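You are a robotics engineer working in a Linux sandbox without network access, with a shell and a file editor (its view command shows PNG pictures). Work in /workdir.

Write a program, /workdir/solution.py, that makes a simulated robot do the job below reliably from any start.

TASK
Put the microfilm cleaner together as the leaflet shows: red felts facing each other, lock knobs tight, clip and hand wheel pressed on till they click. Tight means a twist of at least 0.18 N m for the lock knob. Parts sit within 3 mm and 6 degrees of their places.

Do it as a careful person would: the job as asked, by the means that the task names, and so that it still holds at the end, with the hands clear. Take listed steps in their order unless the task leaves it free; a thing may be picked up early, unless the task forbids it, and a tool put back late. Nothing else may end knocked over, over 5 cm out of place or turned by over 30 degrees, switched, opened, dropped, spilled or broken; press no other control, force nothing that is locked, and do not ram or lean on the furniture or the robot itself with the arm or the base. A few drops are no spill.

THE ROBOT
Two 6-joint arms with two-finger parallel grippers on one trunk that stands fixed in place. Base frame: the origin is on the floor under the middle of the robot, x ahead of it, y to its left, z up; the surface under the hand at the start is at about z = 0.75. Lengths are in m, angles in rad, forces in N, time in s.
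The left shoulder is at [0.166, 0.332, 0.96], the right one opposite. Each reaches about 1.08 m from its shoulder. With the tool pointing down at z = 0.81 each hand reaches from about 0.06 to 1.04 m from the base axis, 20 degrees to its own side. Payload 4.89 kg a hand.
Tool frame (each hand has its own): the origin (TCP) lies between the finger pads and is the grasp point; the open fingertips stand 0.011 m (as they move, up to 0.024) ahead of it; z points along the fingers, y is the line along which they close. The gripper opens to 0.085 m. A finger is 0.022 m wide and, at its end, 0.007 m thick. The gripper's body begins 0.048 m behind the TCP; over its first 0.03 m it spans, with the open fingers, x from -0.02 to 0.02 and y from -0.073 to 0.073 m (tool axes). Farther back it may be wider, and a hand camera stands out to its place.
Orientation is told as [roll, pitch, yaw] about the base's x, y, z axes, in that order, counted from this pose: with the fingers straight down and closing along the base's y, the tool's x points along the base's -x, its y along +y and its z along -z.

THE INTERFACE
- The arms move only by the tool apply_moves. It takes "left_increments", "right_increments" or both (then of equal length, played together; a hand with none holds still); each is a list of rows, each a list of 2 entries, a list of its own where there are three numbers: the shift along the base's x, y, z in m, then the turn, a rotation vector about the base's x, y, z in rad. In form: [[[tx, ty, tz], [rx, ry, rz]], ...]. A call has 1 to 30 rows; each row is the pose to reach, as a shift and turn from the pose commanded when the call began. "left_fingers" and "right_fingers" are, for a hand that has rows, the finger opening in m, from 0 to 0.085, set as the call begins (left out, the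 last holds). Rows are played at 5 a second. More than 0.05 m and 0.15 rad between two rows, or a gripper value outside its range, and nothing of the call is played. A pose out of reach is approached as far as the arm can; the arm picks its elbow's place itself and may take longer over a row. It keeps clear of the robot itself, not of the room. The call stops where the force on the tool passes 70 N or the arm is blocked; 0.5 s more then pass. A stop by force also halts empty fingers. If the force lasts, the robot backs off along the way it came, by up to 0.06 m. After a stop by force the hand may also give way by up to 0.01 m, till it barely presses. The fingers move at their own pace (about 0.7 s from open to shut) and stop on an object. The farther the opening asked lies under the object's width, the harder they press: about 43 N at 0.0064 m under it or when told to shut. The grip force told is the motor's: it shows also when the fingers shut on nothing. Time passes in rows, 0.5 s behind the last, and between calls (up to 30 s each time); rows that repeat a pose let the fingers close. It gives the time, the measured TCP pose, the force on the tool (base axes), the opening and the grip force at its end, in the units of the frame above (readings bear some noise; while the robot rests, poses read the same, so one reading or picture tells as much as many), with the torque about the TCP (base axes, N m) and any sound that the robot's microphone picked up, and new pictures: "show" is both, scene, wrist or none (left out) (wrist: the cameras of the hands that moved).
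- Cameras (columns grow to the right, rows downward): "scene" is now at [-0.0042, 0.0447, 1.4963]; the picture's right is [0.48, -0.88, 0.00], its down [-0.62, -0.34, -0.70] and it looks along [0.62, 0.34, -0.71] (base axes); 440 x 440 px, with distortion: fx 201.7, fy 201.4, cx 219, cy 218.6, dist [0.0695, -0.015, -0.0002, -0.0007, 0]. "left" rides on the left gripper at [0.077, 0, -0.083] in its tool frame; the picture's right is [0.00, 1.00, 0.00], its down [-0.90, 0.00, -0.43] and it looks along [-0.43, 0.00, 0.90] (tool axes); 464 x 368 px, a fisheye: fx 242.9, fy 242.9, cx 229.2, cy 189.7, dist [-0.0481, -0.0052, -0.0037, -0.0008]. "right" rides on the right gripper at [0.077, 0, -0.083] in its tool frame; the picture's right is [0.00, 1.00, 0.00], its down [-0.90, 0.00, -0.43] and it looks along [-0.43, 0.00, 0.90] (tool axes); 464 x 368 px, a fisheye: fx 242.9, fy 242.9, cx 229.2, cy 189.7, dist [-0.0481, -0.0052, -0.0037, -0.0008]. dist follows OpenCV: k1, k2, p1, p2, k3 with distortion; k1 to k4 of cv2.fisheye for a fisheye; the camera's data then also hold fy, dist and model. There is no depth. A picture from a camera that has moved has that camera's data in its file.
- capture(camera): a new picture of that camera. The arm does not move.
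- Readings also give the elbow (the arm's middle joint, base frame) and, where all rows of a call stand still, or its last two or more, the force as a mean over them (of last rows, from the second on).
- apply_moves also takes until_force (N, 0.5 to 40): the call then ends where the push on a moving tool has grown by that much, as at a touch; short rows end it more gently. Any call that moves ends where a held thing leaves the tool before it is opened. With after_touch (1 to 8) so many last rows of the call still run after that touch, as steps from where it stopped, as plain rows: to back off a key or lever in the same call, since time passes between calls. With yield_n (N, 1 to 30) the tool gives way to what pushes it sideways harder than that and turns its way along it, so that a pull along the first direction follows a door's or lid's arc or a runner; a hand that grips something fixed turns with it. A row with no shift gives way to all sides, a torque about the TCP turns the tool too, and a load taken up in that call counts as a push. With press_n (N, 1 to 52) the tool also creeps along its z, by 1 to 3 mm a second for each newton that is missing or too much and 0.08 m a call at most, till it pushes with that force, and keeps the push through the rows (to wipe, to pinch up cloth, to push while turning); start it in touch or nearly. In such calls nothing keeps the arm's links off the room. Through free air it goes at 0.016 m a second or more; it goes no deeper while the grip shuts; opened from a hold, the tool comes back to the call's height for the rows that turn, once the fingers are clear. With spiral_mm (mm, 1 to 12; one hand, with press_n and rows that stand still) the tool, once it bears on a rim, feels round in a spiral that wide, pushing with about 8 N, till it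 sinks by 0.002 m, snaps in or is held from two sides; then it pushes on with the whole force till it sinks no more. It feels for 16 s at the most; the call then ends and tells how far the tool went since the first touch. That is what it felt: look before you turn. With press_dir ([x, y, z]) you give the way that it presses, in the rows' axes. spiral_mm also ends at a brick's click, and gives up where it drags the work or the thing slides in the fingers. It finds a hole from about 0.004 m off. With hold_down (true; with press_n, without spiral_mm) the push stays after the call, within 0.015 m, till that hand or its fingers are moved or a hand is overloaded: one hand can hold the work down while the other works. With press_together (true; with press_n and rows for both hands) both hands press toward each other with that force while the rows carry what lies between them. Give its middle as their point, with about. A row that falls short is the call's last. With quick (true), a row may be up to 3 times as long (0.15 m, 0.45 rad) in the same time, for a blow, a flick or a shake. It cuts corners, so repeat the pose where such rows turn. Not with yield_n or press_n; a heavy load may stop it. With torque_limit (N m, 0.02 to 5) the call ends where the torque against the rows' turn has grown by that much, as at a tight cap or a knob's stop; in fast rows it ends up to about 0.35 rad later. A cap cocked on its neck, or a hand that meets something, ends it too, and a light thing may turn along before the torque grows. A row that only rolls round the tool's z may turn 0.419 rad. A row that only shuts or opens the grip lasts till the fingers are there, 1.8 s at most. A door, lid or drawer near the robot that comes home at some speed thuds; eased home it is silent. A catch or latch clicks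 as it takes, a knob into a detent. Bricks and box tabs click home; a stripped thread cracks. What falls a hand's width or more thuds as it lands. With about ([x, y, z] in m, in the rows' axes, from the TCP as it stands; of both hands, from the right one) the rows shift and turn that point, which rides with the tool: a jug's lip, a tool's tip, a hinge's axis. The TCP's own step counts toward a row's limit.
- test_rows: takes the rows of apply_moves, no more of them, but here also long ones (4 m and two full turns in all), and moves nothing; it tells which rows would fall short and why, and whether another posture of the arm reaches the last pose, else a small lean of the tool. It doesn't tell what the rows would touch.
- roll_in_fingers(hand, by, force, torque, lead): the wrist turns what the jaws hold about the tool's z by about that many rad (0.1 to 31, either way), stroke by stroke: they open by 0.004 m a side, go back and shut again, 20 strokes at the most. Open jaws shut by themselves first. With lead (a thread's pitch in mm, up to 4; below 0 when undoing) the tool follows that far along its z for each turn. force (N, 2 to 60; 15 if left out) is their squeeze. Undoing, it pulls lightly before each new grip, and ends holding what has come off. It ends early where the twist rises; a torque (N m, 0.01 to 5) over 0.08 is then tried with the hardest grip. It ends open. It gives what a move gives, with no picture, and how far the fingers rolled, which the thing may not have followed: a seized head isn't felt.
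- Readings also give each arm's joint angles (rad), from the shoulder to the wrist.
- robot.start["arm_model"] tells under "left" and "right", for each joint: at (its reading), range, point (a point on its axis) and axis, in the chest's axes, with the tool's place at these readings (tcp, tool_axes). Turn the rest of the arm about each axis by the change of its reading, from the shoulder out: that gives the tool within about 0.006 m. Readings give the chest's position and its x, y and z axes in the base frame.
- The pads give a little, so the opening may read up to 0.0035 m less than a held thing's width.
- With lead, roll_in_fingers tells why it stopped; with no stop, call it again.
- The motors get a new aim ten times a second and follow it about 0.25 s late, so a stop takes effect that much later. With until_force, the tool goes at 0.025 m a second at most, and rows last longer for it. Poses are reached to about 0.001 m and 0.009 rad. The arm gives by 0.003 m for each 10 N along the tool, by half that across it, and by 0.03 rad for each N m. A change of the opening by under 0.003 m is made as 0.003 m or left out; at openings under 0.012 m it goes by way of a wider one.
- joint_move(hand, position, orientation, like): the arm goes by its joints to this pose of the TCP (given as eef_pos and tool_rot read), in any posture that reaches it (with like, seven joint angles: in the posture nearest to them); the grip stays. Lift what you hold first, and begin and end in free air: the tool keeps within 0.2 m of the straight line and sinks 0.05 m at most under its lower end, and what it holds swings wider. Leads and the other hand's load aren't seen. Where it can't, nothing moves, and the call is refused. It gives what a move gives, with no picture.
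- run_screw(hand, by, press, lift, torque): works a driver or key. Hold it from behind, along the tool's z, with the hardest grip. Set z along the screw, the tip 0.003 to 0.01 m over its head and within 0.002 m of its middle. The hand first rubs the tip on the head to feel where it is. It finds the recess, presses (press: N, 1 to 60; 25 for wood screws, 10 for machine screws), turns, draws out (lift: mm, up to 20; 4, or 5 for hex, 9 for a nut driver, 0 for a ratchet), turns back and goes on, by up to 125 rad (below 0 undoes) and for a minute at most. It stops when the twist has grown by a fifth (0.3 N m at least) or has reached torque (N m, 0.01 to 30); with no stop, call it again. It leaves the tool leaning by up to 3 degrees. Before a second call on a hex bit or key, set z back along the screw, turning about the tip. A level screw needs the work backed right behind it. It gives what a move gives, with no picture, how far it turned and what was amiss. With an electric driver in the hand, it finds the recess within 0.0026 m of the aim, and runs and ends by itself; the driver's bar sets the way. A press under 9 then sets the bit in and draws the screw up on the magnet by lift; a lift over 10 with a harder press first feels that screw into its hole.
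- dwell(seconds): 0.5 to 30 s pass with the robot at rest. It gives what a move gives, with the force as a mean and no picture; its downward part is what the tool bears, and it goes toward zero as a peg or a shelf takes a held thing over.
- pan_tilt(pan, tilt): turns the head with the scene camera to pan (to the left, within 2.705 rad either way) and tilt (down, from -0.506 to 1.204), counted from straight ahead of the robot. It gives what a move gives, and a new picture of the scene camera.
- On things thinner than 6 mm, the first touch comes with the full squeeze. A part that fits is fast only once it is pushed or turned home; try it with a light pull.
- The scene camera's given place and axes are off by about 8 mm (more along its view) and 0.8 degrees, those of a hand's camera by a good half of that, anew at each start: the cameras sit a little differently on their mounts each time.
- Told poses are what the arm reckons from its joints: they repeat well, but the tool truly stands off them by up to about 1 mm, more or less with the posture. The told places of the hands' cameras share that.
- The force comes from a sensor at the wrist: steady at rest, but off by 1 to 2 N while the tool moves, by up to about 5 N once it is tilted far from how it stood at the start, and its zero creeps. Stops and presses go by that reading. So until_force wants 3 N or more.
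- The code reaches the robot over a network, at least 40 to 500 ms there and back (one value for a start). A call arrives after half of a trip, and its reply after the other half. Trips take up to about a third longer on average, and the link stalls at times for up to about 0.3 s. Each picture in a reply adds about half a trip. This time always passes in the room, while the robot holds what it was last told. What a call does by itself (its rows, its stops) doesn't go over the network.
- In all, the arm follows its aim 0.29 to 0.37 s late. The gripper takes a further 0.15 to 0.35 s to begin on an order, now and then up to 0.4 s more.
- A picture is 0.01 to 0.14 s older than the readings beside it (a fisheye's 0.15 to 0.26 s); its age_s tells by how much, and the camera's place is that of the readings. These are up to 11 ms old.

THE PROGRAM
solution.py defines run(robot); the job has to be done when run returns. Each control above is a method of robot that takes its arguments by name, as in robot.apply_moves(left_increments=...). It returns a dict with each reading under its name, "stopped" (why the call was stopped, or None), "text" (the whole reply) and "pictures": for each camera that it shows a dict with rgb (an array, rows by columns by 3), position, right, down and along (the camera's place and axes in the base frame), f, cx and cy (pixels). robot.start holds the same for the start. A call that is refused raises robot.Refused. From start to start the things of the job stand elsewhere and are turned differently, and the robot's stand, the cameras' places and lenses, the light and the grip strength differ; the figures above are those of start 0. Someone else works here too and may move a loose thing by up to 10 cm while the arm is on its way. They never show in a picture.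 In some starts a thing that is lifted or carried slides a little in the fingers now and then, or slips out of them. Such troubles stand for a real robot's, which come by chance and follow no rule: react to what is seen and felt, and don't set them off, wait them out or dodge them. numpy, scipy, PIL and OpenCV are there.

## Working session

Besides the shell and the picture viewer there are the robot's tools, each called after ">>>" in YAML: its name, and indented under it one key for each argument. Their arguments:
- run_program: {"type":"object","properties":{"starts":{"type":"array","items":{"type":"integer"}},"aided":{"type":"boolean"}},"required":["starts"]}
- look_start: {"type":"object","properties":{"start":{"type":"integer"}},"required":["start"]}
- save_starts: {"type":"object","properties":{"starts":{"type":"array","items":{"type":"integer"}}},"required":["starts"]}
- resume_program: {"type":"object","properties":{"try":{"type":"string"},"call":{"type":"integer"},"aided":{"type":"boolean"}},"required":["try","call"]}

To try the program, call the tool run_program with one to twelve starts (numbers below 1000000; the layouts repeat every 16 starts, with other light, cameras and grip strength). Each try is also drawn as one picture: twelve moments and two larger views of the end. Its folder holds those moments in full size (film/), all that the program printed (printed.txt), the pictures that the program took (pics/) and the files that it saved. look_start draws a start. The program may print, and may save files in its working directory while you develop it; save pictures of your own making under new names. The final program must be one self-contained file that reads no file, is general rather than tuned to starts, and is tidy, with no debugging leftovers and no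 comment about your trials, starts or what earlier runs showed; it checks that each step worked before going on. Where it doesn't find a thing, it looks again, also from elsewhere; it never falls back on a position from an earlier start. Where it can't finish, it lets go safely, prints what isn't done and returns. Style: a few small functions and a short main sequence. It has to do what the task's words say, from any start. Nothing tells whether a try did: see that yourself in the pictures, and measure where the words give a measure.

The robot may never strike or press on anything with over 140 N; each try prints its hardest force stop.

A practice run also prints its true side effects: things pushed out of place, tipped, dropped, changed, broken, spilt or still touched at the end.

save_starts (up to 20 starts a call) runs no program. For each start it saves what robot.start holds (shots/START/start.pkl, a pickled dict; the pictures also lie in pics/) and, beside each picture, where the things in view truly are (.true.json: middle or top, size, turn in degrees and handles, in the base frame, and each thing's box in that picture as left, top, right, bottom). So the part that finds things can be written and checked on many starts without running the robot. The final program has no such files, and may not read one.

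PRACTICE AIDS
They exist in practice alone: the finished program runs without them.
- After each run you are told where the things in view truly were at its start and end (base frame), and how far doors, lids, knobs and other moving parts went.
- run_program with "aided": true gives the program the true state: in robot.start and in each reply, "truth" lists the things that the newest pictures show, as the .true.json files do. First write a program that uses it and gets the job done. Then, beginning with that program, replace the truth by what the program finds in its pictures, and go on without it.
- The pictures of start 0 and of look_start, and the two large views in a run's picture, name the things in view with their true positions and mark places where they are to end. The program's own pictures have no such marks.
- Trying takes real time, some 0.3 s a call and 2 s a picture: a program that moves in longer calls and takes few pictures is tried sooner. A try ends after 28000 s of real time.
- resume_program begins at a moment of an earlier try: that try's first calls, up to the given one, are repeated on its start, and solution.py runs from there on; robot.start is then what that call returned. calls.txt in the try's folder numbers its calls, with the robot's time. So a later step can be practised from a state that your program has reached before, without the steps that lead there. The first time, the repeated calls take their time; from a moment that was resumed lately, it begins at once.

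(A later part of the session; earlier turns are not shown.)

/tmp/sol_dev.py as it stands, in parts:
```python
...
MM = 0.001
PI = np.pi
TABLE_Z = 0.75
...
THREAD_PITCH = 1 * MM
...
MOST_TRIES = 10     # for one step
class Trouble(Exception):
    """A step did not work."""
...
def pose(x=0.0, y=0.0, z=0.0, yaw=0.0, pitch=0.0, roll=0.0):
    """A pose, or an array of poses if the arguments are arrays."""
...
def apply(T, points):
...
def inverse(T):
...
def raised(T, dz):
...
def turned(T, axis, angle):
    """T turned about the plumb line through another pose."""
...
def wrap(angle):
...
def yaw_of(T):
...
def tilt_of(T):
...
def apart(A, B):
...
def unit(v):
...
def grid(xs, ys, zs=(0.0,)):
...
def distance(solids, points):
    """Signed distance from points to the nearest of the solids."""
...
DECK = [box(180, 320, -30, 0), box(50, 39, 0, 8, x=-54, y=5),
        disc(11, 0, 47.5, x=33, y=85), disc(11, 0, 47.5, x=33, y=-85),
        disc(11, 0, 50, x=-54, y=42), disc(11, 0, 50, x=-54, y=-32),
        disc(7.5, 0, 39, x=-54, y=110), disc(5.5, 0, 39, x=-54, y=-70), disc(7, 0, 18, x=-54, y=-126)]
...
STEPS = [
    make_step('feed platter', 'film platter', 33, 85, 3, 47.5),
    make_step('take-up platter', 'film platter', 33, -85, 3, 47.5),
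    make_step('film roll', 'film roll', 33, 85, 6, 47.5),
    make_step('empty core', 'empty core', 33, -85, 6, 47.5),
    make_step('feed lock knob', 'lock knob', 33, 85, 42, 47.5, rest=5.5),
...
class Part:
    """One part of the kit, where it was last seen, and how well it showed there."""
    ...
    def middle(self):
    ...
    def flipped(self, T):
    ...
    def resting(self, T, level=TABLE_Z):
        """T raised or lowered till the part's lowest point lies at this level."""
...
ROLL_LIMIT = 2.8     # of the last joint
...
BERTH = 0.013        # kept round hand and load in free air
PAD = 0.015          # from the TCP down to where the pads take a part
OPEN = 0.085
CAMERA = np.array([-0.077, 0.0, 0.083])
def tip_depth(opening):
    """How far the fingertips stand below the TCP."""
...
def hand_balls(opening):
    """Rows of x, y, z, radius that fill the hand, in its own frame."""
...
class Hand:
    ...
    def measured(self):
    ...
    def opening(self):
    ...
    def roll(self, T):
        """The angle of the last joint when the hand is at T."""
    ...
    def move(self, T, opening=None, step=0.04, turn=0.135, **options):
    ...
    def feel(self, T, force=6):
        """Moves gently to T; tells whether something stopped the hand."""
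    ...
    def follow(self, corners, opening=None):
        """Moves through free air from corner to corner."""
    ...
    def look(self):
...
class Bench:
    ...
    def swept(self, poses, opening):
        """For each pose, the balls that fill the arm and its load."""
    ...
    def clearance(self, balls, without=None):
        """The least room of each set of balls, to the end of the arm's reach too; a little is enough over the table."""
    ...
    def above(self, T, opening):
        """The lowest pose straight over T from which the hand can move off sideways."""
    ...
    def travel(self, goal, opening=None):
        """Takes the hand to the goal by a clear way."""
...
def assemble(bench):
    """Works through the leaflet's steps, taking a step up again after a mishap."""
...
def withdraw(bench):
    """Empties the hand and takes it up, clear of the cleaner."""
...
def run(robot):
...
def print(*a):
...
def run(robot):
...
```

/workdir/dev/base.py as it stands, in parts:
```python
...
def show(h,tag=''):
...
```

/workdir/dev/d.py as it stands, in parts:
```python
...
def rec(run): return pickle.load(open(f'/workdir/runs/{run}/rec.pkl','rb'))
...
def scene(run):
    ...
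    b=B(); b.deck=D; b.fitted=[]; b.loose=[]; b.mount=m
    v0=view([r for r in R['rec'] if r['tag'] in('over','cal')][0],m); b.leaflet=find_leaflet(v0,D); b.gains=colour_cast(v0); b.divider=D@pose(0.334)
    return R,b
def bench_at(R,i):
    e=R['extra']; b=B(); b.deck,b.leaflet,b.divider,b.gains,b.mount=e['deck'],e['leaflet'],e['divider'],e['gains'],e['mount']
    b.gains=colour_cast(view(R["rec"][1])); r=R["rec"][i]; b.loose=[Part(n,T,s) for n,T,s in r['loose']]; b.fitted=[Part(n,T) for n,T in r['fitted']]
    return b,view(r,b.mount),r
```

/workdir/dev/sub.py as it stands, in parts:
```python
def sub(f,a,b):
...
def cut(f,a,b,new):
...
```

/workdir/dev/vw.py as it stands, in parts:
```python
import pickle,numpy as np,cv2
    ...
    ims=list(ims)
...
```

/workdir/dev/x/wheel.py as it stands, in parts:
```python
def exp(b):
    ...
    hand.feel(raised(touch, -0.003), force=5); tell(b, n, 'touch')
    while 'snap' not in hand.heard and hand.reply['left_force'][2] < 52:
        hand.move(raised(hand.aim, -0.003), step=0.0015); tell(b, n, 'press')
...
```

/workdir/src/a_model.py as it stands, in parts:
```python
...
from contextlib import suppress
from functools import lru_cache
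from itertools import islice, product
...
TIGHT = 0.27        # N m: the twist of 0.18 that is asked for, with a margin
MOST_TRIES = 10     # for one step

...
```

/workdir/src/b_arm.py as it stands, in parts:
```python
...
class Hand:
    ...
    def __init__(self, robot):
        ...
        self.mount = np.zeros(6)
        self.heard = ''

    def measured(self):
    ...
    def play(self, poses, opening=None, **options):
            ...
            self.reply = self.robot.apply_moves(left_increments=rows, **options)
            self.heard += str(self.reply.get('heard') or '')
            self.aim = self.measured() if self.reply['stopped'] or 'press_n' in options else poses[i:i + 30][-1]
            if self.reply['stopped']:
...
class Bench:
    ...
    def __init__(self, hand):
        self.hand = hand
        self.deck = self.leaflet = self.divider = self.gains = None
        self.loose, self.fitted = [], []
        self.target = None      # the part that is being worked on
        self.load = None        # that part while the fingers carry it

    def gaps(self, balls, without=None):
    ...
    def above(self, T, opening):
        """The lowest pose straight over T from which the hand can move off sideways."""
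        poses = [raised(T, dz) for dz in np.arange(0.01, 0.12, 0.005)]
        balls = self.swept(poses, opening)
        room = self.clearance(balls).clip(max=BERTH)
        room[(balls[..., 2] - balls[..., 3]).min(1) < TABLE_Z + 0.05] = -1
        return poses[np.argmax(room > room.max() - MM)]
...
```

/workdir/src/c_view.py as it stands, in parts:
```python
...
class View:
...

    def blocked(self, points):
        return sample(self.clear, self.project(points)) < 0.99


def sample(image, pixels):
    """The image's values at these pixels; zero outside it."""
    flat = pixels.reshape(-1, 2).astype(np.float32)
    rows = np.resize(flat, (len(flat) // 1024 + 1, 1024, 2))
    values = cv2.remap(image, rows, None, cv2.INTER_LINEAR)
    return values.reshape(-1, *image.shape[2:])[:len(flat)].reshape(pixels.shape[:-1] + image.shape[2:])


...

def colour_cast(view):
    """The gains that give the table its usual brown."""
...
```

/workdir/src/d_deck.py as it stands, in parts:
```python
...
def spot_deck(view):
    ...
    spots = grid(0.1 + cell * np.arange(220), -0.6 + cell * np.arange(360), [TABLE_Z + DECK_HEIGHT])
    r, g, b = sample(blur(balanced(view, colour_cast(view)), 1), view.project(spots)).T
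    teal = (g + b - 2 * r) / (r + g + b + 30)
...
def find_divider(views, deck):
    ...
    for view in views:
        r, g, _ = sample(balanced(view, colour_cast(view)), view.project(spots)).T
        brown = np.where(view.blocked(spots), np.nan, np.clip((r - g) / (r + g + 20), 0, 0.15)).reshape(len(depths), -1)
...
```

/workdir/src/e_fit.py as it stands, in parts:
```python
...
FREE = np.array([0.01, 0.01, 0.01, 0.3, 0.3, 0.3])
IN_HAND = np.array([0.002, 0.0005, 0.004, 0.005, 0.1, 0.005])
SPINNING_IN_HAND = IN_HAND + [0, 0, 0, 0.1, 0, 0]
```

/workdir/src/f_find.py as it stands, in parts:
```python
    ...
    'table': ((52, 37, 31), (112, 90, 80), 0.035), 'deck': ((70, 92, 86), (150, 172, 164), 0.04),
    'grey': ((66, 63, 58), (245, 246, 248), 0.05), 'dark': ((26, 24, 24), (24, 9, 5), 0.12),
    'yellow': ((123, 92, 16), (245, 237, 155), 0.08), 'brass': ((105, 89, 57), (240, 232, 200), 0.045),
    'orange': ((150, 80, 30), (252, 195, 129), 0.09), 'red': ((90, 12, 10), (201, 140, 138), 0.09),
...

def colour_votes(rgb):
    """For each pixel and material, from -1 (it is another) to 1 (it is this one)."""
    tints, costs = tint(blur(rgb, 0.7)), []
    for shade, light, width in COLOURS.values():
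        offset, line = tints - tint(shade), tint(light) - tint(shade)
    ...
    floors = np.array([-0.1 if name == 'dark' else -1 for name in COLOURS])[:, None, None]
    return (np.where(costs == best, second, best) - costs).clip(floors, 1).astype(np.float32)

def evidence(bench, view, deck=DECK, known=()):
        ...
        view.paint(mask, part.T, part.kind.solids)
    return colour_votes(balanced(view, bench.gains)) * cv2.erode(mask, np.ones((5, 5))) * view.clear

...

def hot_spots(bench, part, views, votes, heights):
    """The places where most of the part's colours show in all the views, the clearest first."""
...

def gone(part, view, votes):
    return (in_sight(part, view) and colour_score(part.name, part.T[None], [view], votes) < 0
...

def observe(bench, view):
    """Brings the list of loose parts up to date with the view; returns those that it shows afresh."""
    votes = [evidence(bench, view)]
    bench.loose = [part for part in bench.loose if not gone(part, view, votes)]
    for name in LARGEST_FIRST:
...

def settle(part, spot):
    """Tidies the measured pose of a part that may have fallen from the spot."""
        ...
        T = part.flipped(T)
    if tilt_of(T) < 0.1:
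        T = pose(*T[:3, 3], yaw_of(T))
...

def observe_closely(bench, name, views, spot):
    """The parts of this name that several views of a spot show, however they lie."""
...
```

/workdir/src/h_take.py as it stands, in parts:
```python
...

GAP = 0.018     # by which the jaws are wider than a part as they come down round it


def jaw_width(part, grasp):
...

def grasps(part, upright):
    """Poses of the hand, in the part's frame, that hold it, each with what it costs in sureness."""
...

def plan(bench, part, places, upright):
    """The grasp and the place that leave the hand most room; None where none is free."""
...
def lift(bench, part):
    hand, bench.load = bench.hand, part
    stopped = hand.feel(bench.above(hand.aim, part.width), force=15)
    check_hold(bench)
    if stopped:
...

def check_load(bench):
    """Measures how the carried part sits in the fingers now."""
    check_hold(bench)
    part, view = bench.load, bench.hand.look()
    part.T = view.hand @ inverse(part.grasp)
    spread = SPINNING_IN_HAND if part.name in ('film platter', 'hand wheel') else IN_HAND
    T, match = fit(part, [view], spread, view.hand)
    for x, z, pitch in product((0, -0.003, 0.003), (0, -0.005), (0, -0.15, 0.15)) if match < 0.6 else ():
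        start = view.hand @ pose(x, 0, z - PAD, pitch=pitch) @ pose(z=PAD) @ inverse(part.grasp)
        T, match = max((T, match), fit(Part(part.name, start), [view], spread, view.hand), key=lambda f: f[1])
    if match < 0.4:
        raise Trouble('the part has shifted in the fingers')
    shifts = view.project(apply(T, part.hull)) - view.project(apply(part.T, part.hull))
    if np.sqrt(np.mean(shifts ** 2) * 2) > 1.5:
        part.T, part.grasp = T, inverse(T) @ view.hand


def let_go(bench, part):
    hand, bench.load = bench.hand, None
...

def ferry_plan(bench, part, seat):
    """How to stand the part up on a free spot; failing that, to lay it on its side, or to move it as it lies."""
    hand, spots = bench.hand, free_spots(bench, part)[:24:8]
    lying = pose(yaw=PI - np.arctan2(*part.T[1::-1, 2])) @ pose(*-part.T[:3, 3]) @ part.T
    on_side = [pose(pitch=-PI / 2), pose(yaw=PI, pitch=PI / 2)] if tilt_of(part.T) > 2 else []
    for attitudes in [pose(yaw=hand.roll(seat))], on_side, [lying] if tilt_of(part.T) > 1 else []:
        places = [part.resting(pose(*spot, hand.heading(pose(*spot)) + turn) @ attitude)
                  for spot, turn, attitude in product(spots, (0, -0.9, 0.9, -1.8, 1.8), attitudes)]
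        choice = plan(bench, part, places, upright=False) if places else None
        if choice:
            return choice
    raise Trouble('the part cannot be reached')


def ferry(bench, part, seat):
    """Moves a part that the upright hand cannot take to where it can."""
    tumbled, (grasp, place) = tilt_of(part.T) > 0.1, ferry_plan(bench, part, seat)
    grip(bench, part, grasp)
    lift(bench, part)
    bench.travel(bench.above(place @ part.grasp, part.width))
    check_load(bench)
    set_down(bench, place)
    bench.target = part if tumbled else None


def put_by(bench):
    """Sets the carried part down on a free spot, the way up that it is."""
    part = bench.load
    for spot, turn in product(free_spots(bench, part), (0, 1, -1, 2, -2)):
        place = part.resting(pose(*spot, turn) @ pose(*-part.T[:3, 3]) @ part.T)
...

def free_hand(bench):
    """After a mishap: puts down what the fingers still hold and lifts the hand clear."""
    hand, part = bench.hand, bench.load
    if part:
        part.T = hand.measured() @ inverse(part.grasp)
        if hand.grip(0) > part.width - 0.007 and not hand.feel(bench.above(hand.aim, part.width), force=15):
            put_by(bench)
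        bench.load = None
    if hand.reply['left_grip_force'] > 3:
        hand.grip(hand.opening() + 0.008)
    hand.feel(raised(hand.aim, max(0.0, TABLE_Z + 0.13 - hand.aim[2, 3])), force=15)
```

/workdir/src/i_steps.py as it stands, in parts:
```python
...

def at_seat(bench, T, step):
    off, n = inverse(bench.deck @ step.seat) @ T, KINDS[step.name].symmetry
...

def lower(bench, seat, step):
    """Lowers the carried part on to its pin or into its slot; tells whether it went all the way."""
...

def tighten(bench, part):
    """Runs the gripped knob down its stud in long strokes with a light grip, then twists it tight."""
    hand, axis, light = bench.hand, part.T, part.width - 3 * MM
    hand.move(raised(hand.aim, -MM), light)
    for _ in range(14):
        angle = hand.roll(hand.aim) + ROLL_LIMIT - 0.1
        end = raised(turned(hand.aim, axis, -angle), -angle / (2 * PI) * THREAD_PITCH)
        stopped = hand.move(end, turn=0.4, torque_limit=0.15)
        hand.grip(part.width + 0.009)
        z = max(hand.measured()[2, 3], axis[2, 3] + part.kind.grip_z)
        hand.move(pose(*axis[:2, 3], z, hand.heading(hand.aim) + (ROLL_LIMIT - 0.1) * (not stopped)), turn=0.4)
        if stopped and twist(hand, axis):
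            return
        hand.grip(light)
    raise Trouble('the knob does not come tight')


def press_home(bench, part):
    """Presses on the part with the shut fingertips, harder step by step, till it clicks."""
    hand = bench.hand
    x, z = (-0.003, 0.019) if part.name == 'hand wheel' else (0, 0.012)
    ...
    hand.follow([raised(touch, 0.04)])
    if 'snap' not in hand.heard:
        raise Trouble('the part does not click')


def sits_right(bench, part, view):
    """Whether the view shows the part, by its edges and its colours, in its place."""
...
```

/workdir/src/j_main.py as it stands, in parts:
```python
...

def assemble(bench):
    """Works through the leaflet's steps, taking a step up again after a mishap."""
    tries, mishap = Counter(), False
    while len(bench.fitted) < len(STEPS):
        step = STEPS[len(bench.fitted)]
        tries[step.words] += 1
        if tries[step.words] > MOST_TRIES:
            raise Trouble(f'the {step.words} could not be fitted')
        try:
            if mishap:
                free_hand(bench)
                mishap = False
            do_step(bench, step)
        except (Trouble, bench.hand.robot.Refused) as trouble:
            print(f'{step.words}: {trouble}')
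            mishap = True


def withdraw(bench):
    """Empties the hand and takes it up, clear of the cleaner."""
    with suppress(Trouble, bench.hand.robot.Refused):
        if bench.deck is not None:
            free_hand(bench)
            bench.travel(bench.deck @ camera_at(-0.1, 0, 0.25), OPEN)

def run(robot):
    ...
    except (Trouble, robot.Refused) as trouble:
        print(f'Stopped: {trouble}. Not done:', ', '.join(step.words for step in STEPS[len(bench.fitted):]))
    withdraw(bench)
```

```bash
cd /workdir/dev && python3 - <<'EOF'
from sub import *
# ---- colour
cut('c_','def colour_cast(view):',None,'')
s=open('/workdir/src/c_view.py').read().rstrip('\n')+'\n'; open('/workdir/src/c_view.py','w').write(s)
sub('c_','''    def blocked(self, points):
        return sample(self.clear, self.project(points)) < 0.99
''','''    def blocked(self, points):
        return sample(self.clear, self.project(points)) < 0.99

    @cached_property
    def balanced(self):
        """The picture with the table in its usual brown; a colour cast is weaker in the highlights."""
        pixels = self.rgb[self.clear > 0]
        r, g, _ = pixels.T
        gains = np.float32([85, 64, 55]) / np.median(pixels[(r > 1.05 * g) & (r < 1.8 * g) & (g > 25)], 0)
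        return self.rgb * (gains / np.sqrt(gains[1])) ** (1 - 0.65 * (self.rgb / 255) ** 2)
''')
sub('a_','from functools import lru_cache','from copy import copy\nfrom functools import cached_property, lru_cache')
sub('d_','blur(balanced(view, colour_cast(view)), 1)','blur(view.balanced, 1)')
sub('d_','sample(balanced(view, colour_cast(view)),','sample(view.balanced,')
sub('f_',"'grey': ((66, 63, 58), (245, 246, 248), 0.05)","'grey': ((66, 63, 57), (245, 244, 239), 0.057)")
sub('f_',"(240, 232, 200), 0.045)","(240, 230, 185), 0.055)")
cut('f_','def colour_votes(rgb):','    for shade, light','''@lru_cache(8)
def colour_votes(view):
    """For each material and pixel, from -1 (it is another) to 1 (it is this one)."""
    tints, costs = tint(blur(view.balanced, 0.7)), []
''')
sub('f_','.clip(floors, 1).astype(np.float32)','.clip(floors, 1).astype(np.float32) * view.clear')
sub('f_','colour_votes(balanced(view, bench.gains)) * cv2.erode(mask, np.ones((5, 5))) * view.clear','colour_votes(view) * cv2.erode(mask, np.ones((5, 5)))')
sub('b_','self.deck = self.leaflet = self.divider = self.gains = None','self.deck = self.leaflet = self.divider = None')
sub('f_','def hot_spots(bench','''def colour_share(part, views):
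    """From -1 to 1, how much of what the views show of the part has its colours."""
    votes = [colour_votes(view) for view in views]
    seen = [np.broadcast_to(view.clear, vote.shape) for view, vote in zip(views, votes)]
    own, whole = (colour_score(part.name, part.T[None], views, images)[0] for images in (votes, seen))
    return own / (whole + 1e-9)


def hot_spots(bench''')
cut('f_','def gone(part, view, votes):','def observe(bench','''def gone(part, view):
    return in_sight(part, view) and colour_share(part, [view]) < 0 and fit(part, [view], ON_TABLE)[1] < 0.4


''')
sub('f_','gone(part, view, votes)]','gone(part, view)]')
sub('f_','def settle(part, spot):','''def unhidden(bench, part, view):
    """The view without the pixels at which fitted parts stand before this part."""
    view = copy(view)
    view.clear = view.clear.copy()
    for other in bench.fitted:
        if np.linalg.norm(view.place - other.middle()) < np.linalg.norm(view.place - part.middle()) - 0.005:
            view.paint(view.clear, other.T, other.kind.solids)
    return view


def find_in_place(bench, step, views):
    """The step's part if the views show it on its pin or in its slot, however it is turned there."""
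    seat, best, top = bench.deck @ step.seat, None, 0
    views = [unhidden(bench, Part(step.name, seat), view) for view in views if in_sight(Part(step.name, seat), view)]
    heights, spread = ({0, step.rest}, ON_PIN) if len(views) > 1 else ({0}, ON_TABLE)
    yaws = np.arange(0, 2 * PI, PI / 12) if step.name == 'hand wheel' else [0]
    for z, yaw in product(heights, yaws) if views else ():
        T, match = fit(Part(step.name, seat @ pose(z=z, yaw=yaw)), views, spread)
        part = Part(step.name, T)
        share = colour_share(part, views)
        if match > 0.4 and share > 0.2 and apart(T, seat) < step.rest + 0.004 and match + share > top:
            best, top, part.views = part, match + share, views
    return best


def settle(part, spot):''')
sub('e_','IN_HAND = np.array([0.002, 0.0005, 0.004, 0.005, 0.1, 0.005])\nSPINNING_IN_HAND = IN_HAND + [0, 0, 0, 0.1, 0, 0]','ON_PIN = np.array([0.01, 0.01, 0.003, 0.3, 0, 0])\nIN_HAND = np.array([0.0007, 0.0005, 0.001, 0.005, 0.015, 0.005])')
EOF
cd /workdir; sed -i 's/; b.gains=colour_cast(v0)//; s/b.gains=colour_cast(view(R\["rec"\]\[1\])); //; s/b.divider,b.gains,b.mount=e\[.deck.\],e\[.leaflet.\],e\[.divider.\],e\[.gains.\],/b.divider,b.mount=e["deck"],e["leaflet"],e["divider"],/' dev/d.py
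cat > dev/h1.py <<'EOF'
"""find_in_place: positives and negatives"""
from d import *
from multiprocessing import Pool
def one(run):
    R=rec(run); out=[]; Q=R['rec'][:130]
    for i,r in enumerate(Q):
        three=r['tag']=='inspect' and i>2 and Q[i-1]['tag']==Q[i-2]['tag']=='inspect' and Q[i-3]['tag']!='inspect'
        if r['tag']!='check_seat' and not three: continue
        b,v,r=bench_at(R,i); V=[view(Q[k],b.mount) for k in range(i-2*three,i+1)]; truth=sum((Q[k]['truth'] for k in range(i-2*three,i+1)),[]); F=b.fitted; n=len(F)
        for k,step in enumerate(STEPS):
            if k<n and not (k==6 and n==7): continue
            p=Part(step.name,b.deck@step.seat); vs=[x for x in V if in_sight(p,x)]
            if len(vs)<1+three: continue
            b.fitted=F if k>=n else F[:-1]+[Part('felt pad block',b.deck@STEPS[7].seat)]*(r['tag']=='check_seat')
            ts=[t for t in truth if t['name']==step.name and np.linalg.norm(p.middle()-t['centre'])<0.007]
            f=find_in_place(b,step,V); vs=[unhidden(b,p,x) for x in vs]
            if f is None: p.T,m=fit(p,vs,ON_TABLE)
            else: p=f; m=fit(p,vs,ON_TABLE)[1]
            e=np.linalg.norm(p.middle()-ts[0]['centre'])*1e3 if ts else 0
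            dy=np.degrees(wrap(np.radians(ts[0]['yaw'])-yaw_of(p.T))) if ts and k==11 else 0
            out.append((run[-2:],i,k,bool(ts),f is not None,m,colour_share(p,vs),len(vs),f is not None and at_seat(b,f.T,step),e,dy,k<n))
    return out
A=sum(Pool(2).map(one,[r for p in sys.argv[1:] for r in runs(p) if rec(r)['extra']['deck'] is not None]),[])
for k,s in enumerate(STEPS):
    P=np.array([(a[5],a[6],a[9]) for a in A if a[2]==k and a[3]]); N=np.array([a[5:7] for a in A if a[2]==k and not a[3]]+[(0,-1)])
    print(f'{s.words:18}',len(P),'min',P[:,:2].min(0),'med',np.median(P[:,:2],0),'err',P[:,2].max().round(1),'| neg',len(N),N.max(0))
for a in A:
    if a[3]!=a[4] or a[3] and not a[8] or abs(a[10])>2.5: print([round(float(x),2) if isinstance(x,(float,np.floating)) else x for x in a])
EOF
time python3 dev/h1.py 013 015
```

```text
feed platter       15 min [0.63 1.  ] med [0.74 1.  ] err 1.7 | neg 1 [ 0 -1]
take-up platter    15 min [0.65 0.98] med [0.76 1.  ] err 1.7 | neg 10 [ 0.3  -0.85]
film roll          15 min [0.84 0.1 ] med [0.91 0.3 ] err 1.4 | neg 28 [0.32 0.06]
empty core         15 min [0.6  0.57] med [0.84 0.68] err 1.6 | neg 44 [ 0.42 -1.  ]
feed lock knob     15 min [0.57 0.82] med [0.66 0.98] err 1.7 | neg 55 [0.53 0.93]
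take-up lock knob  14 min [0.53 0.7 ] med [0.67 0.83] err 1.4 | neg 59 [ 0.39 -0.55]
far felt           37 min [ 0.44 -0.01] med [0.69 0.8 ] err 2.8 | neg 102 [0.51 0.2 ]
near felt          22 min [0.67 0.42] med [0.77 0.61] err 1.9 | neg 116 [ 0.61 -0.15]
pad clip           12 min [0.76 0.98] med [0.82 0.99] err 1.5 | neg 94 [ 0.43 -0.99]
dust roller        12 min [0.75 1.  ] med [0.87 1.  ] err 1.4 | neg 115 [ 0.4  -0.96]
guide roller       11 min [0.63 0.84] med [0.67 0.99] err 1.8 | neg 124 [0.38 1.  ]
hand wheel         28 min [0.64 0.79] med [0.75 0.81] err 1.5 | neg 107 [ 0.22 -0.79]
['65', 28, 2, True, False, 0.91, 0.1, 1, False, 1.18, 0, False]
['65', 57, 6, True, True, 0.57, 0.87, 1, np.False_, 2.41, 0, True]
['68', 89, 11, True, True, 0.78, 0.81, 1, np.False_, 1.03, -1.04, False]
['69', 28, 2, True, False, 0.91, 0.16, 1, False, 0.98, 0, False]
['69', 114, 11, True, True, 0.78, 0.79, 1, np.False_, 1.07, -1.11, False]
['70', 91, 11, True, True, 0.64, 0.79, 1, np.False_, 1.17, 1.97, False]
['70', 94, 11, True, True, 0.77, 0.83, 3, np.False_, 1.2, -0.65, False]
['70', 95, 11, True, True, 0.72, 0.81, 1, np.False_, 1.4, -0.47, False]
['70', 98, 11, True, True, 0.77, 0.8, 3, np.False_, 1.39, -0.46, False]
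['70', 99, 11, True, True, 0.72, 0.83, 1, np.False_, 1.31, 0.43, False]
['70', 102, 11, True, True, 0.72, 0.8, 3, np.False_, 1.49, -0.63, False]
['70', 103, 11, True, True, 0.78, 0.82, 1, np.False_, 1.37, -0.28, False]
['70', 106, 11, True, True, 0.75, 0.81, 3, np.False_, 1.48, -0.6, False]
['70', 107, 11, True, True, 0.71, 0.84, 1, np.False_, 1.03, -0.6, False]
['70', 110, 11, True, True, 0.75, 0.81, 3, np.False_, 1.28, -1.09, False]
['70', 111, 11, True, True, 0.68, 0.8, 1, np.False_, 1.15, 0.01, False]
['70', 114, 11, True, True, 0.73, 0.81, 3, np.False_, 1.4, -0.8, False]
['70', 115, 11, True, True, 0.75, 0.83, 1, np.False_, 1.24, -0.62, False]
['70', 118, 11, True, True, 0.75, 0.82, 3, np.False_, 1.31, -0.66, False]
['70', 119, 11, True, True, 0.78, 0.83, 1, np.False_, 1.11, -0.29, False]
['70', 122, 11, True, True, 0.76, 0.81, 3, np.False_, 1.29, -0.38, False]
['70', 127, 11, True, True, 0.75, 0.82, 3, np.False_, 1.0, -1.13, False]
['70', 128, 11, True, True, 0.83, 0.81, 1, np.False_, 0.82, -0.51, False]
['73', 28, 2, True, False, 0.88, 0.19, 1, False, 1.33, 0, False]
['78', 74, 6, False, True, 0.41, 0.2, 3, np.True_, 0, 0, True]
['79', 58, 6, True, True, 0.61, 0.66, 1, np.False_, 1.72, 0, True]
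['79', 99, 6, True, False, 0.64, 0.11, 3, False, 0.77, 0, False]
['79', 100, 6, True, False, 0.69, -0.01, 1, False, 0.41, 0, False]
real	2m29.280s
user	4m44.463s
sys	0m8.682s
```

```bash
cd /workdir/dev && python3 - <<'EOF'
from sub import *
# ---- a, b
sub('a_','MOST_TRIES = 10 ','MOST_TRIES = 12 ')
sub('b_',"        self.heard = ''\n","        self.fast = False       # whether the part in work has clicked home or come tight\n")
sub('b_',"            self.heard += str(self.reply.get('heard') or '')\n","            self.fast |= 'snap' in str(self.reply.get('heard'))\n")
sub('b_','''        self.target = None      # the part that is being worked on
        self.load = None        # that part while the fingers carry it
''','''        self.trail = {}         # for each step that was begun, its part as last known
        self.load = None        # the part that the fingers carry

    def steps_left(self):
        return [step for step in STEPS if not any(part.step is step for part in self.fitted)]
''')
sub('b_','''        balls = self.swept(poses, opening)
        room = self.clearance(balls).clip(max=BERTH)
''','''        balls = np.hstack([self.swept(poses, opening), self.swept(poses, opening if self.load else 0)])
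        room = self.clearance(balls).clip(max=BERTH)
''')
sub('b_','from which the hand can move off sideways."""','from which the hand can move off sideways or shut."""')
# ---- f
sub('f_','if match > 0.4 and share > 0.2 and apart(T, seat) < step.rest + 0.004 and match + share > top:','if match > 0.45 and match + share > top and apart(T, seat) < step.rest + 0.004:')
sub('f_','bench.deck @ step.seat, None, 0\n','bench.deck @ step.seat, None, 0.9\n')
cut('f_','def settle(part, spot):','    if tilt_of(T) < 0.1:','''def settle(part, last):
    """Tidies the measured pose of a part that may have fallen; its top lies as before, or away from where it was."""
    T, lead = part.T, last.T[:2, 2] + (part.middle() - last.middle())[:2]
    if part.kind.reversible and (T[2, 2] if abs(T[2, 2]) > 0.5 else T[:2, 2] @ lead) < 0:
        T = part.flipped(T)
''')
cut('f_','def observe_closely(',None,'''def still_there(part, views):
    """Whether several views show the part as it was last seen, or a knob there on its head; refines its pose."""
    starts = [part.T] + [part.flipped(part.T)] * (part.name == 'lock knob')
    T, match = max((fit(Part(part.name, T), views, ON_TABLE) for T in starts), key=lambda f: f[1])
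    if match < 0.55 or match + colour_share(Part(part.name, T), views) < 0.9:
        return False
    part.T, part.views = T, list(views)
    return True


def observe_closely(bench, step, views):
    """The parts for the step that several views of a spot show, however they lie."""
    placed, last = find_in_place(bench, step, views), bench.trail.get(step.words)
    near = [part for part in bench.loose if part is not last and sum(in_sight(part, view) for view in views) > 1]
    sure, fresh = [] if placed else [part for part in near if still_there(part, views)], [placed] if placed else []
    votes = [evidence(bench, view, DECK[1:], sure) for view in views]
    for part in [] if placed else sorted(sightings(bench, step.name, views, votes, True), key=lambda part: -part.score):
        if all(np.linalg.norm(part.middle() - other.middle()) > 0.018 for other in sure + fresh):
            settle(part, last or part)
            fresh.append(part)
    kept = [part for part in bench.loose if part in sure or part is not last and not any(map(part.overlaps, fresh))]
    bench.loose = kept + fresh
    return [part for part in sure + fresh if part.name == step.name]
''')
EOF
cat > /workdir/src/g_look.py <<'EOF'


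# ---------------------------------------------------------------- looking round

def camera_at(x, y, z, yaw=0.0, lean=0.0):
    return pose(x, y, z, yaw, -lean) @ pose(*-CAMERA)


def measure_deck(bench, deck):
    """Measures from all round where the deck stands and how the camera truly sits on the hand; tells if it could."""
    hand, views = bench.hand, []
    for place in [(-0.06, 0, 0.34), (-0.05, 0.11, 0.2), (-0.02, 0.17, 0.21, -1.5, 0.4), (-0.02, -0.02, 0.2, -1.5),
                  (-0.19, 0, 0.19, 0, 0.4), (-0.05, -0.11, 0.2), (-0.02, -0.17, 0.21, 1.5, 0.4), (-0.02, 0.02, 0.2, 1.5)]:
        hand.follow([deck @ camera_at(*place)], OPEN)
        views.append(hand.look().remount(np.zeros(6)))
        if len(views) == 1:
            deck = path_match(views[0], [deck @ pose(yaw=turn) for turn in np.radians(range(-4, 5))])
    hand.follow([deck @ camera_at(-0.1, 0, 0.33)])
    mount, deck, share = calibrate(views, deck)
    if share > 0.25:
        for part in bench.fitted:
            part.T = deck @ inverse(bench.deck) @ part.T
        hand.mount, bench.deck, bench.leaflet = mount, deck, find_leaflet(views[0], deck)
    return share > 0.25


def find_deck(bench):
    hand = bench.hand
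    for lookout in [hand.aim] + [camera_at(0.45, y, 1.2) for y in (0.4, 0.1, 0.7)]:
        hand.follow([lookout])
        score, deck = spot_deck(hand.look())
        if score > 0.2:
            hand.follow([deck @ camera_at(-0.06, 0, 0.34)])
            score, deck = spot_deck(hand.look())
        if score > 0.6 and measure_deck(bench, deck):
            bench.divider = bench.deck @ pose(1.0)
            return
    raise Trouble('the deck was not found')


def survey(bench):
    """Looks over the whole table."""
    views = []
    for x, y, lean in [(-0.02, -0.38, 0.2), (-0.18, -0.38, 0), (-0.2, 0, 0), (-0.18, 0.38, 0), (-0.02, 0.38, 0.2)]:
        bench.travel(bench.deck @ camera_at(x, y, 0.33, 0, lean), OPEN)
        views.append(bench.hand.look())
    bench.divider = find_divider([views[0], views[-1]], bench.deck)
    for view in views:
        observe(bench, view)
    return views


def viewpoints(bench, spot):
    """Three free poses from which the hand looks at the spot: from straight above if it can, then wide apart."""
    heading, poses = bench.hand.heading(pose(*spot)), []
    for lean, turn in product((0, 0.2, 0.4, 0.6, 0.8), (0, 0.6, -0.6, 1.3, -1.3)):
        heights = (pose(*spot[:2], TABLE_Z, heading + turn, -lean) @ pose(x=0.02, z=z) for z in (0.135, 0.19, 0.26))
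        poses += list(islice((T for T in heights if bench.room([T], OPEN) > BERTH + 5 * MM), 1))
    rays, nearness = np.array([unit(apply(T, CAMERA) - spot) for T in poses]), np.zeros(len(poses))
    for _ in poses[:3]:
        i = np.argmin(nearness.clip(np.cos(0.6)))
        nearness = np.maximum(nearness, rays @ rays[i])
        yield poses[i]


def inspect(bench, step, spot):
    """The step's part next to the spot: at a glance if it stands there untouched, else from three sides."""
    def off(part):
        return np.linalg.norm((part.middle() - spot)[:2])

    views = []
    for part in bench.loose:
        if part.name == step.name and off(part) < 0.03:
            part.score = 0      # any fresh sighting replaces it
    for T in viewpoints(bench, spot):
        bench.travel(T, OPEN)
        views.append(bench.hand.look())
        found = [part for part in observe(bench, views[-1]) if part.name == step.name and off(part) < 0.03]
        if found and step.words not in bench.trail:
            return min(found, key=off)
    found = observe_closely(bench, step, views) if views else []
    return min((part for part in found if off(part) < 0.15), key=off, default=None)


def likely_spots(bench, step):
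    """Where to look for a step's part: where it was left, where it was seen, wherever its colours show."""
    def known():
        parts = [part for part in bench.loose if part.name == step.name]
        return [part.middle() for part in sorted(parts, key=lambda part: apart(part.T, bench.deck @ step.seat))]

    if step.words in bench.trail:
        yield bench.trail[step.words].middle()
    yield from known()
    views = survey(bench)
    yield from known()
    needed = Counter(later.name for later in bench.steps_left() if later.name != step.name)
    seen = Counter(part.name for part in bench.loose)
    others = [part for part in bench.loose if seen[part.name] <= needed[part.name]]
    for view in views:
        votes = [evidence(bench, view, DECK[1:], others)]
        yield from hot_spots(bench, Part(step.name, np.eye(4)), [view], votes, np.array([0.02]))


def locate(bench, step):
    """A freshly seen part for the step; after a mishap it may lie in any way."""
    visited = []
    for spot in likely_spots(bench, step):
        if all(np.linalg.norm((spot - other)[:2]) > 0.03 for other in visited):
            visited.append(spot)
            part = inspect(bench, step, spot)
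            if part:
                part.step, bench.trail[step.words] = step, part
                return part
    raise Trouble('the part was not found')
EOF
cd /workdir/dev && python3 - <<'EOF'
from sub import *
cut('h_','def grasps(part, upright):','def plan(','''def held_area(part, grasp):
    """How much of the part's side lies between the pads."""
    body, along = part.kind.solids[0], unit(np.cross(grasp[:3, 1], [0, 0, 1]))
    width, steps = 0.004 if body.round else abs(along @ body.half), np.linspace(-0.9, 0.9, 10)
    points = body.centre + grid(steps, steps)[:, :2] @ [width * along, [0, 0, body.half[2]]]
    x, _, z = apply(inverse(grasp), points).T
    between = (np.abs(x) < 0.01) & (z > 2 * MM - tip_depth(jaw_width(part, grasp))) & (z < 0.012)
    return between.mean() * 4 * width * body.half[2]


def grasps(part, upright):
    """Poses of the hand, in the part's frame, that hold it, each with what it costs in sureness."""
    body, tumbled = part.kind.solids[0], tilt_of(part.T) > 0.5
    yaws = np.arange(0, 2 * PI, PI / 6 if body.round else PI if upright or body.half[0] > 0.03 else PI / 2)
    leans = [0] if upright else np.arange(-12, 12) * PI / 12 if tumbled else np.arange(-4, 5) * 0.15
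    cants = [0] if upright or tumbled or body.round else np.arange(-2, 3) * 0.15
    heights = [part.kind.grip_z - PAD] + [body.centre[2]] * int(tumbled)
    for yaw, lean, cant, z, back in product(yaws, leans, cants, heights, [0] if upright else np.arange(5) * 2.5 * MM):
        grasp = pose(body.centre[0] * abs(np.cos(yaw)), 0, z, yaw, -lean, cant) @ pose(z=PAD + back)
        if tilt_of(part.T @ grasp) < 1.1:
            balls, hold = hand_balls(jaw_width(part, grasp) + GAP), held_area(part, grasp) / FIRM_HOLD
            if hold > 0.3 and (distance(part.kind.solids, apply(grasp, balls[:, :3])) - balls[:, 3]).min() > 0:
                thin_way = not body.round and abs(np.sin(yaw)) > 0.5
                yield grasp, 0.03 * max(0, 1 - hold) + 0.3 * back + 0.01 * abs(cant) + 0.006 * thin_way


''')
sub('h_','GAP = 0.018     # by which the jaws are wider than a part as they come down round it\n','GAP = 0.018                 # by which the jaws are wider than a part as they come down round it\nFIRM_HOLD = 140 * MM ** 2   # of a part between the pads\n')
cut('h_','def check_load(bench):','def let_go(','''def check_load(bench):
    """Looks whether the carried part has slid down in the fingers, and allows for a small slide."""
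    check_hold(bench)
    part, view = bench.load, bench.hand.look()
    part.T = view.hand @ inverse(part.grasp)
    fits = [fit(Part(part.name, raised(part.T, -slide * MM)), [view], IN_HAND, view.hand, (2.5, 2.5, 1.5, 1.5))
            for slide in (0, 2.5, 5, 7.5)]
    T, match = max(fits, key=lambda f: f[1])
    slide = part.T[2, 3] - T[2, 3] if match > fits[0][1] + 0.12 else 0
    if match < (0.6 if slide > 2 * MM else 0.42) or slide > (1.5 if part.name == 'felt pad block' else 8) * MM:
        raise Trouble('the part has shifted in the fingers')
    part.grasp = raised(part.grasp, slide)


''')
sub('h_','''    hand, bench.load = bench.hand, part
''','''    hand, bench.load, hand.fast = bench.hand, part, False
''')
cut('h_','def ferry_plan(','def put_by(','''def ferry_plan(bench, part, seat):
    """How to stand the part up on a free spot; failing that, to lay it on its side, or to move it as it lies."""
    hand, spots = bench.hand, free_spots(bench, part)[:24:8]
    lying = pose(yaw=PI - np.arctan2(*part.T[1::-1, 2])) @ pose(*-part.T[:3, 3]) @ part.T
    on_side = [pose(pitch=-PI / 2), pose(yaw=PI, pitch=PI / 2)] if tilt_of(part.T) > 2 else []
    for attitudes in [pose(yaw=hand.roll(seat))], on_side, [lying] if tilt_of(part.T) > 1 else []:
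        places = [part.resting(pose(*spot, hand.heading(pose(*spot)) + turn) @ attitude)
                  for spot, turn, attitude in product(spots, (0, -0.9, 0.9, -1.8, 1.8), attitudes)]
        choice = plan(bench, part, places, upright=False) if places else None
        if choice:
            return choice
    return None


def ferry(bench, wanted):
    """Moves a part that the upright hand cannot take to where it can, or else a neighbour that hems it in."""
    neighbours = [part for part in bench.loose if apart(part.T, wanted.T) < 0.07 + part.radius]
    for part in sorted(neighbours, key=lambda part: apart(part.T, wanted.T)):
        choice = ferry_plan(bench, part, bench.deck @ wanted.step.seat)
        if choice:
            grip(bench, part, choice[0])
            lift(bench, part)
            bench.travel(bench.above(choice[1] @ part.grasp, part.width))
            check_hold(bench)
            return set_down(bench, choice[1])
    raise Trouble('the part cannot be reached')


''')
cut('h_','def free_hand(bench):',None,'''def free_hand(bench):
    """After a mishap: puts down what the fingers still hold and lifts the hand clear."""
    hand, part = bench.hand, bench.load
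    if part:
        part.T = hand.measured() @ inverse(part.grasp)
        if hand.grip(0) < part.width - 0.007:
            part.T = part.resting(part.T)
        elif not hand.feel(bench.above(hand.aim, part.width), force=15):
            put_by(bench)
        bench.load = None
    if hand.reply['left_grip_force'] > 3:
        hand.grip(hand.opening() + 0.008)
    hand.feel(raised(hand.aim, max(0.0, TABLE_Z + 0.13 - hand.aim[2, 3])), force=15)
''')
sub('h_','    hand, bench.load, hand.fast = bench.hand, part, False\n','    hand, bench.load = bench.hand, part\n    hand.fast = False\n')
# ---- i
cut('i_','def at_seat(','def lower(','''def on_pin(bench, part):
    """Whether the part stands in its place, however it is turned there and whether or not it is fast."""
    off = inverse(bench.deck @ part.step.seat) @ part.T
    return np.hypot(*off[:2, 3]) < 2.7 * MM and abs(off[2, 3]) < part.step.rest + 2.5 * MM and tilt_of(off) < 0.08


def at_seat(bench, part):
    n = part.kind.symmetry
    turn = wrap(n * yaw_of(inverse(bench.deck @ part.step.seat) @ part.T)) / n if n in (1, 2) else 0
    return on_pin(bench, part) and abs(turn) < 0.07


''')
cut('i_','def tighten(','def press_home(','''def tighten(bench, part):
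    """Runs the gripped knob down its stud in long strokes with a light grip, then twists it tight."""
    hand, axis, light = bench.hand, bench.deck @ part.step.seat, part.width - 3 * MM
    lowest = axis[2, 3] + part.kind.grip_z
    hand.move(raised(hand.aim, -MM), light)
    for _ in range(14):
        angle = hand.roll(hand.aim) + ROLL_LIMIT - 0.1
        end = raised(turned(hand.aim, axis, -angle), -angle / (2 * PI) * THREAD_PITCH)
        stopped = hand.move(end, turn=0.4, torque_limit=0.15)
        hand.grip(part.width + 0.009)
        z = np.clip(hand.measured()[2, 3], lowest, lowest + part.step.rest - MM)
        hand.move(pose(*axis[:2, 3], z, hand.heading(hand.aim) + (ROLL_LIMIT - 0.1) * (not stopped)), turn=0.4)
        if stopped and twist(hand, axis):
            hand.fast = True
            return
        hand.grip(light)
    raise Trouble('the knob does not come tight')


''')
sub('i_',"    while 'snap' not in hand.heard and hand.reply","    while not hand.fast and hand.reply")
sub('i_',"    if 'snap' not in hand.heard:\n        raise","    if not hand.fast:\n        raise")
cut('i_','def sits_right(',None,'''def bring_home(bench, part, grasp, seat):
    """Grips the part and sets it in, or turns it right where it is already in; screws a knob down."""
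    hand, step = bench.hand, part.step
    already_in = step.rest and on_pin(bench, part)
    grip(bench, part, grasp)
    if part.name == 'lock knob':
        seat = seat @ pose(yaw=ROLL_LIMIT - 0.2 - hand.roll(seat @ grasp))
    if not already_in:
        lift(bench, part)
        insert(bench, seat, step)
    elif part.name == 'hand wheel':
        hand.move(turned(hand.aim, seat, 1.15 * wrap(yaw_of(seat) - yaw_of(part.T))), torque_limit=0.5)
    part.T = seat
    if part.name == 'lock knob':
        tighten(bench, part)
    let_go(bench, part)


def accept(bench, part):
    bench.loose = [other for other in bench.loose if other is not part]
    bench.fitted.append(part)
    bench.hand.fast = False


def doubt_felts(bench, view=None):
    """Takes up again the steps of those fitted felts that the view, if there is one, does not show."""
    for felt in [part for part in bench.fitted if part.name == 'felt pad block']:
        if view is None or not find_in_place(bench, felt.step, [view]):
            bench.fitted.remove(felt)
            bench.loose.append(felt)


def check_seat(bench, part):
    """Looks whether the part sits in its place, and after a felt whether the other still does."""
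    bench.travel(raised(bench.hand.aim, 0.02), 0.06)
    view = bench.hand.look()
    seen = find_in_place(bench, part.step, [view])
    if not seen or not at_seat(bench, seen):
        raise Trouble('the part does not seem to sit in its place')
    accept(bench, part)
    if part.name == 'felt pad block':
        doubt_felts(bench, view)


def do_step(bench, step):
    """Takes a step on from where it stands: fits its part, or first brings it to where the hand can take it."""
    part = locate(bench, step)
    placed = at_seat(bench, part)
    if placed and (bench.hand.fast or not step.rest):
        return accept(bench, part)
    if not placed or part.name == 'lock knob':
        choice = plan(bench, part, seats(bench, step), upright=True) if tilt_of(part.T) < 0.5 else None
        if choice is None:
            return ferry(bench, part)
        bring_home(bench, part, *choice)
    if step.rest and not bench.hand.fast:
        press_home(bench, part)
    return check_seat(bench, part)
''')
sub('f_','            best, top, part.views = part, match + share, views','            best, top, part.views, part.step = part, match + share, views, step')
cut('j_','def assemble(','def withdraw(','''def assemble(bench):
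    """Works through the leaflet's steps, taking a step up again after a mishap."""
    tries, mishap = Counter(), False
    while bench.steps_left():
        step = bench.steps_left()[0]
        tries[step.words] += 1
        if tries[step.words] > MOST_TRIES:
            raise Trouble(f'the {step.words} could not be fitted')
        try:
            if mishap:
                free_hand(bench)
                mishap = False
            if tries[step.words] % 5 == 0:      # the deck may have been pushed
                bench.travel(bench.deck @ camera_at(-0.1, 0, 0.33), OPEN)
                measure_deck(bench, bench.deck)
            do_step(bench, step)
        except (Trouble, bench.hand.robot.Refused) as trouble:
            print(f'{step.words}: {trouble}')
            mishap = True
            if step.name == 'felt pad block' and np.hypot(*(bench.hand.aim - bench.deck @ step.seat)[:2, 3]) < 0.08:
                doubt_felts(bench)


''')
sub('j_','STEPS[len(bench.fitted):]','bench.steps_left()')
EOF
cd /workdir; python3 -c "
import sys; sys.path.insert(0,'dev')
from d import *"
```

```text
(no output)
```

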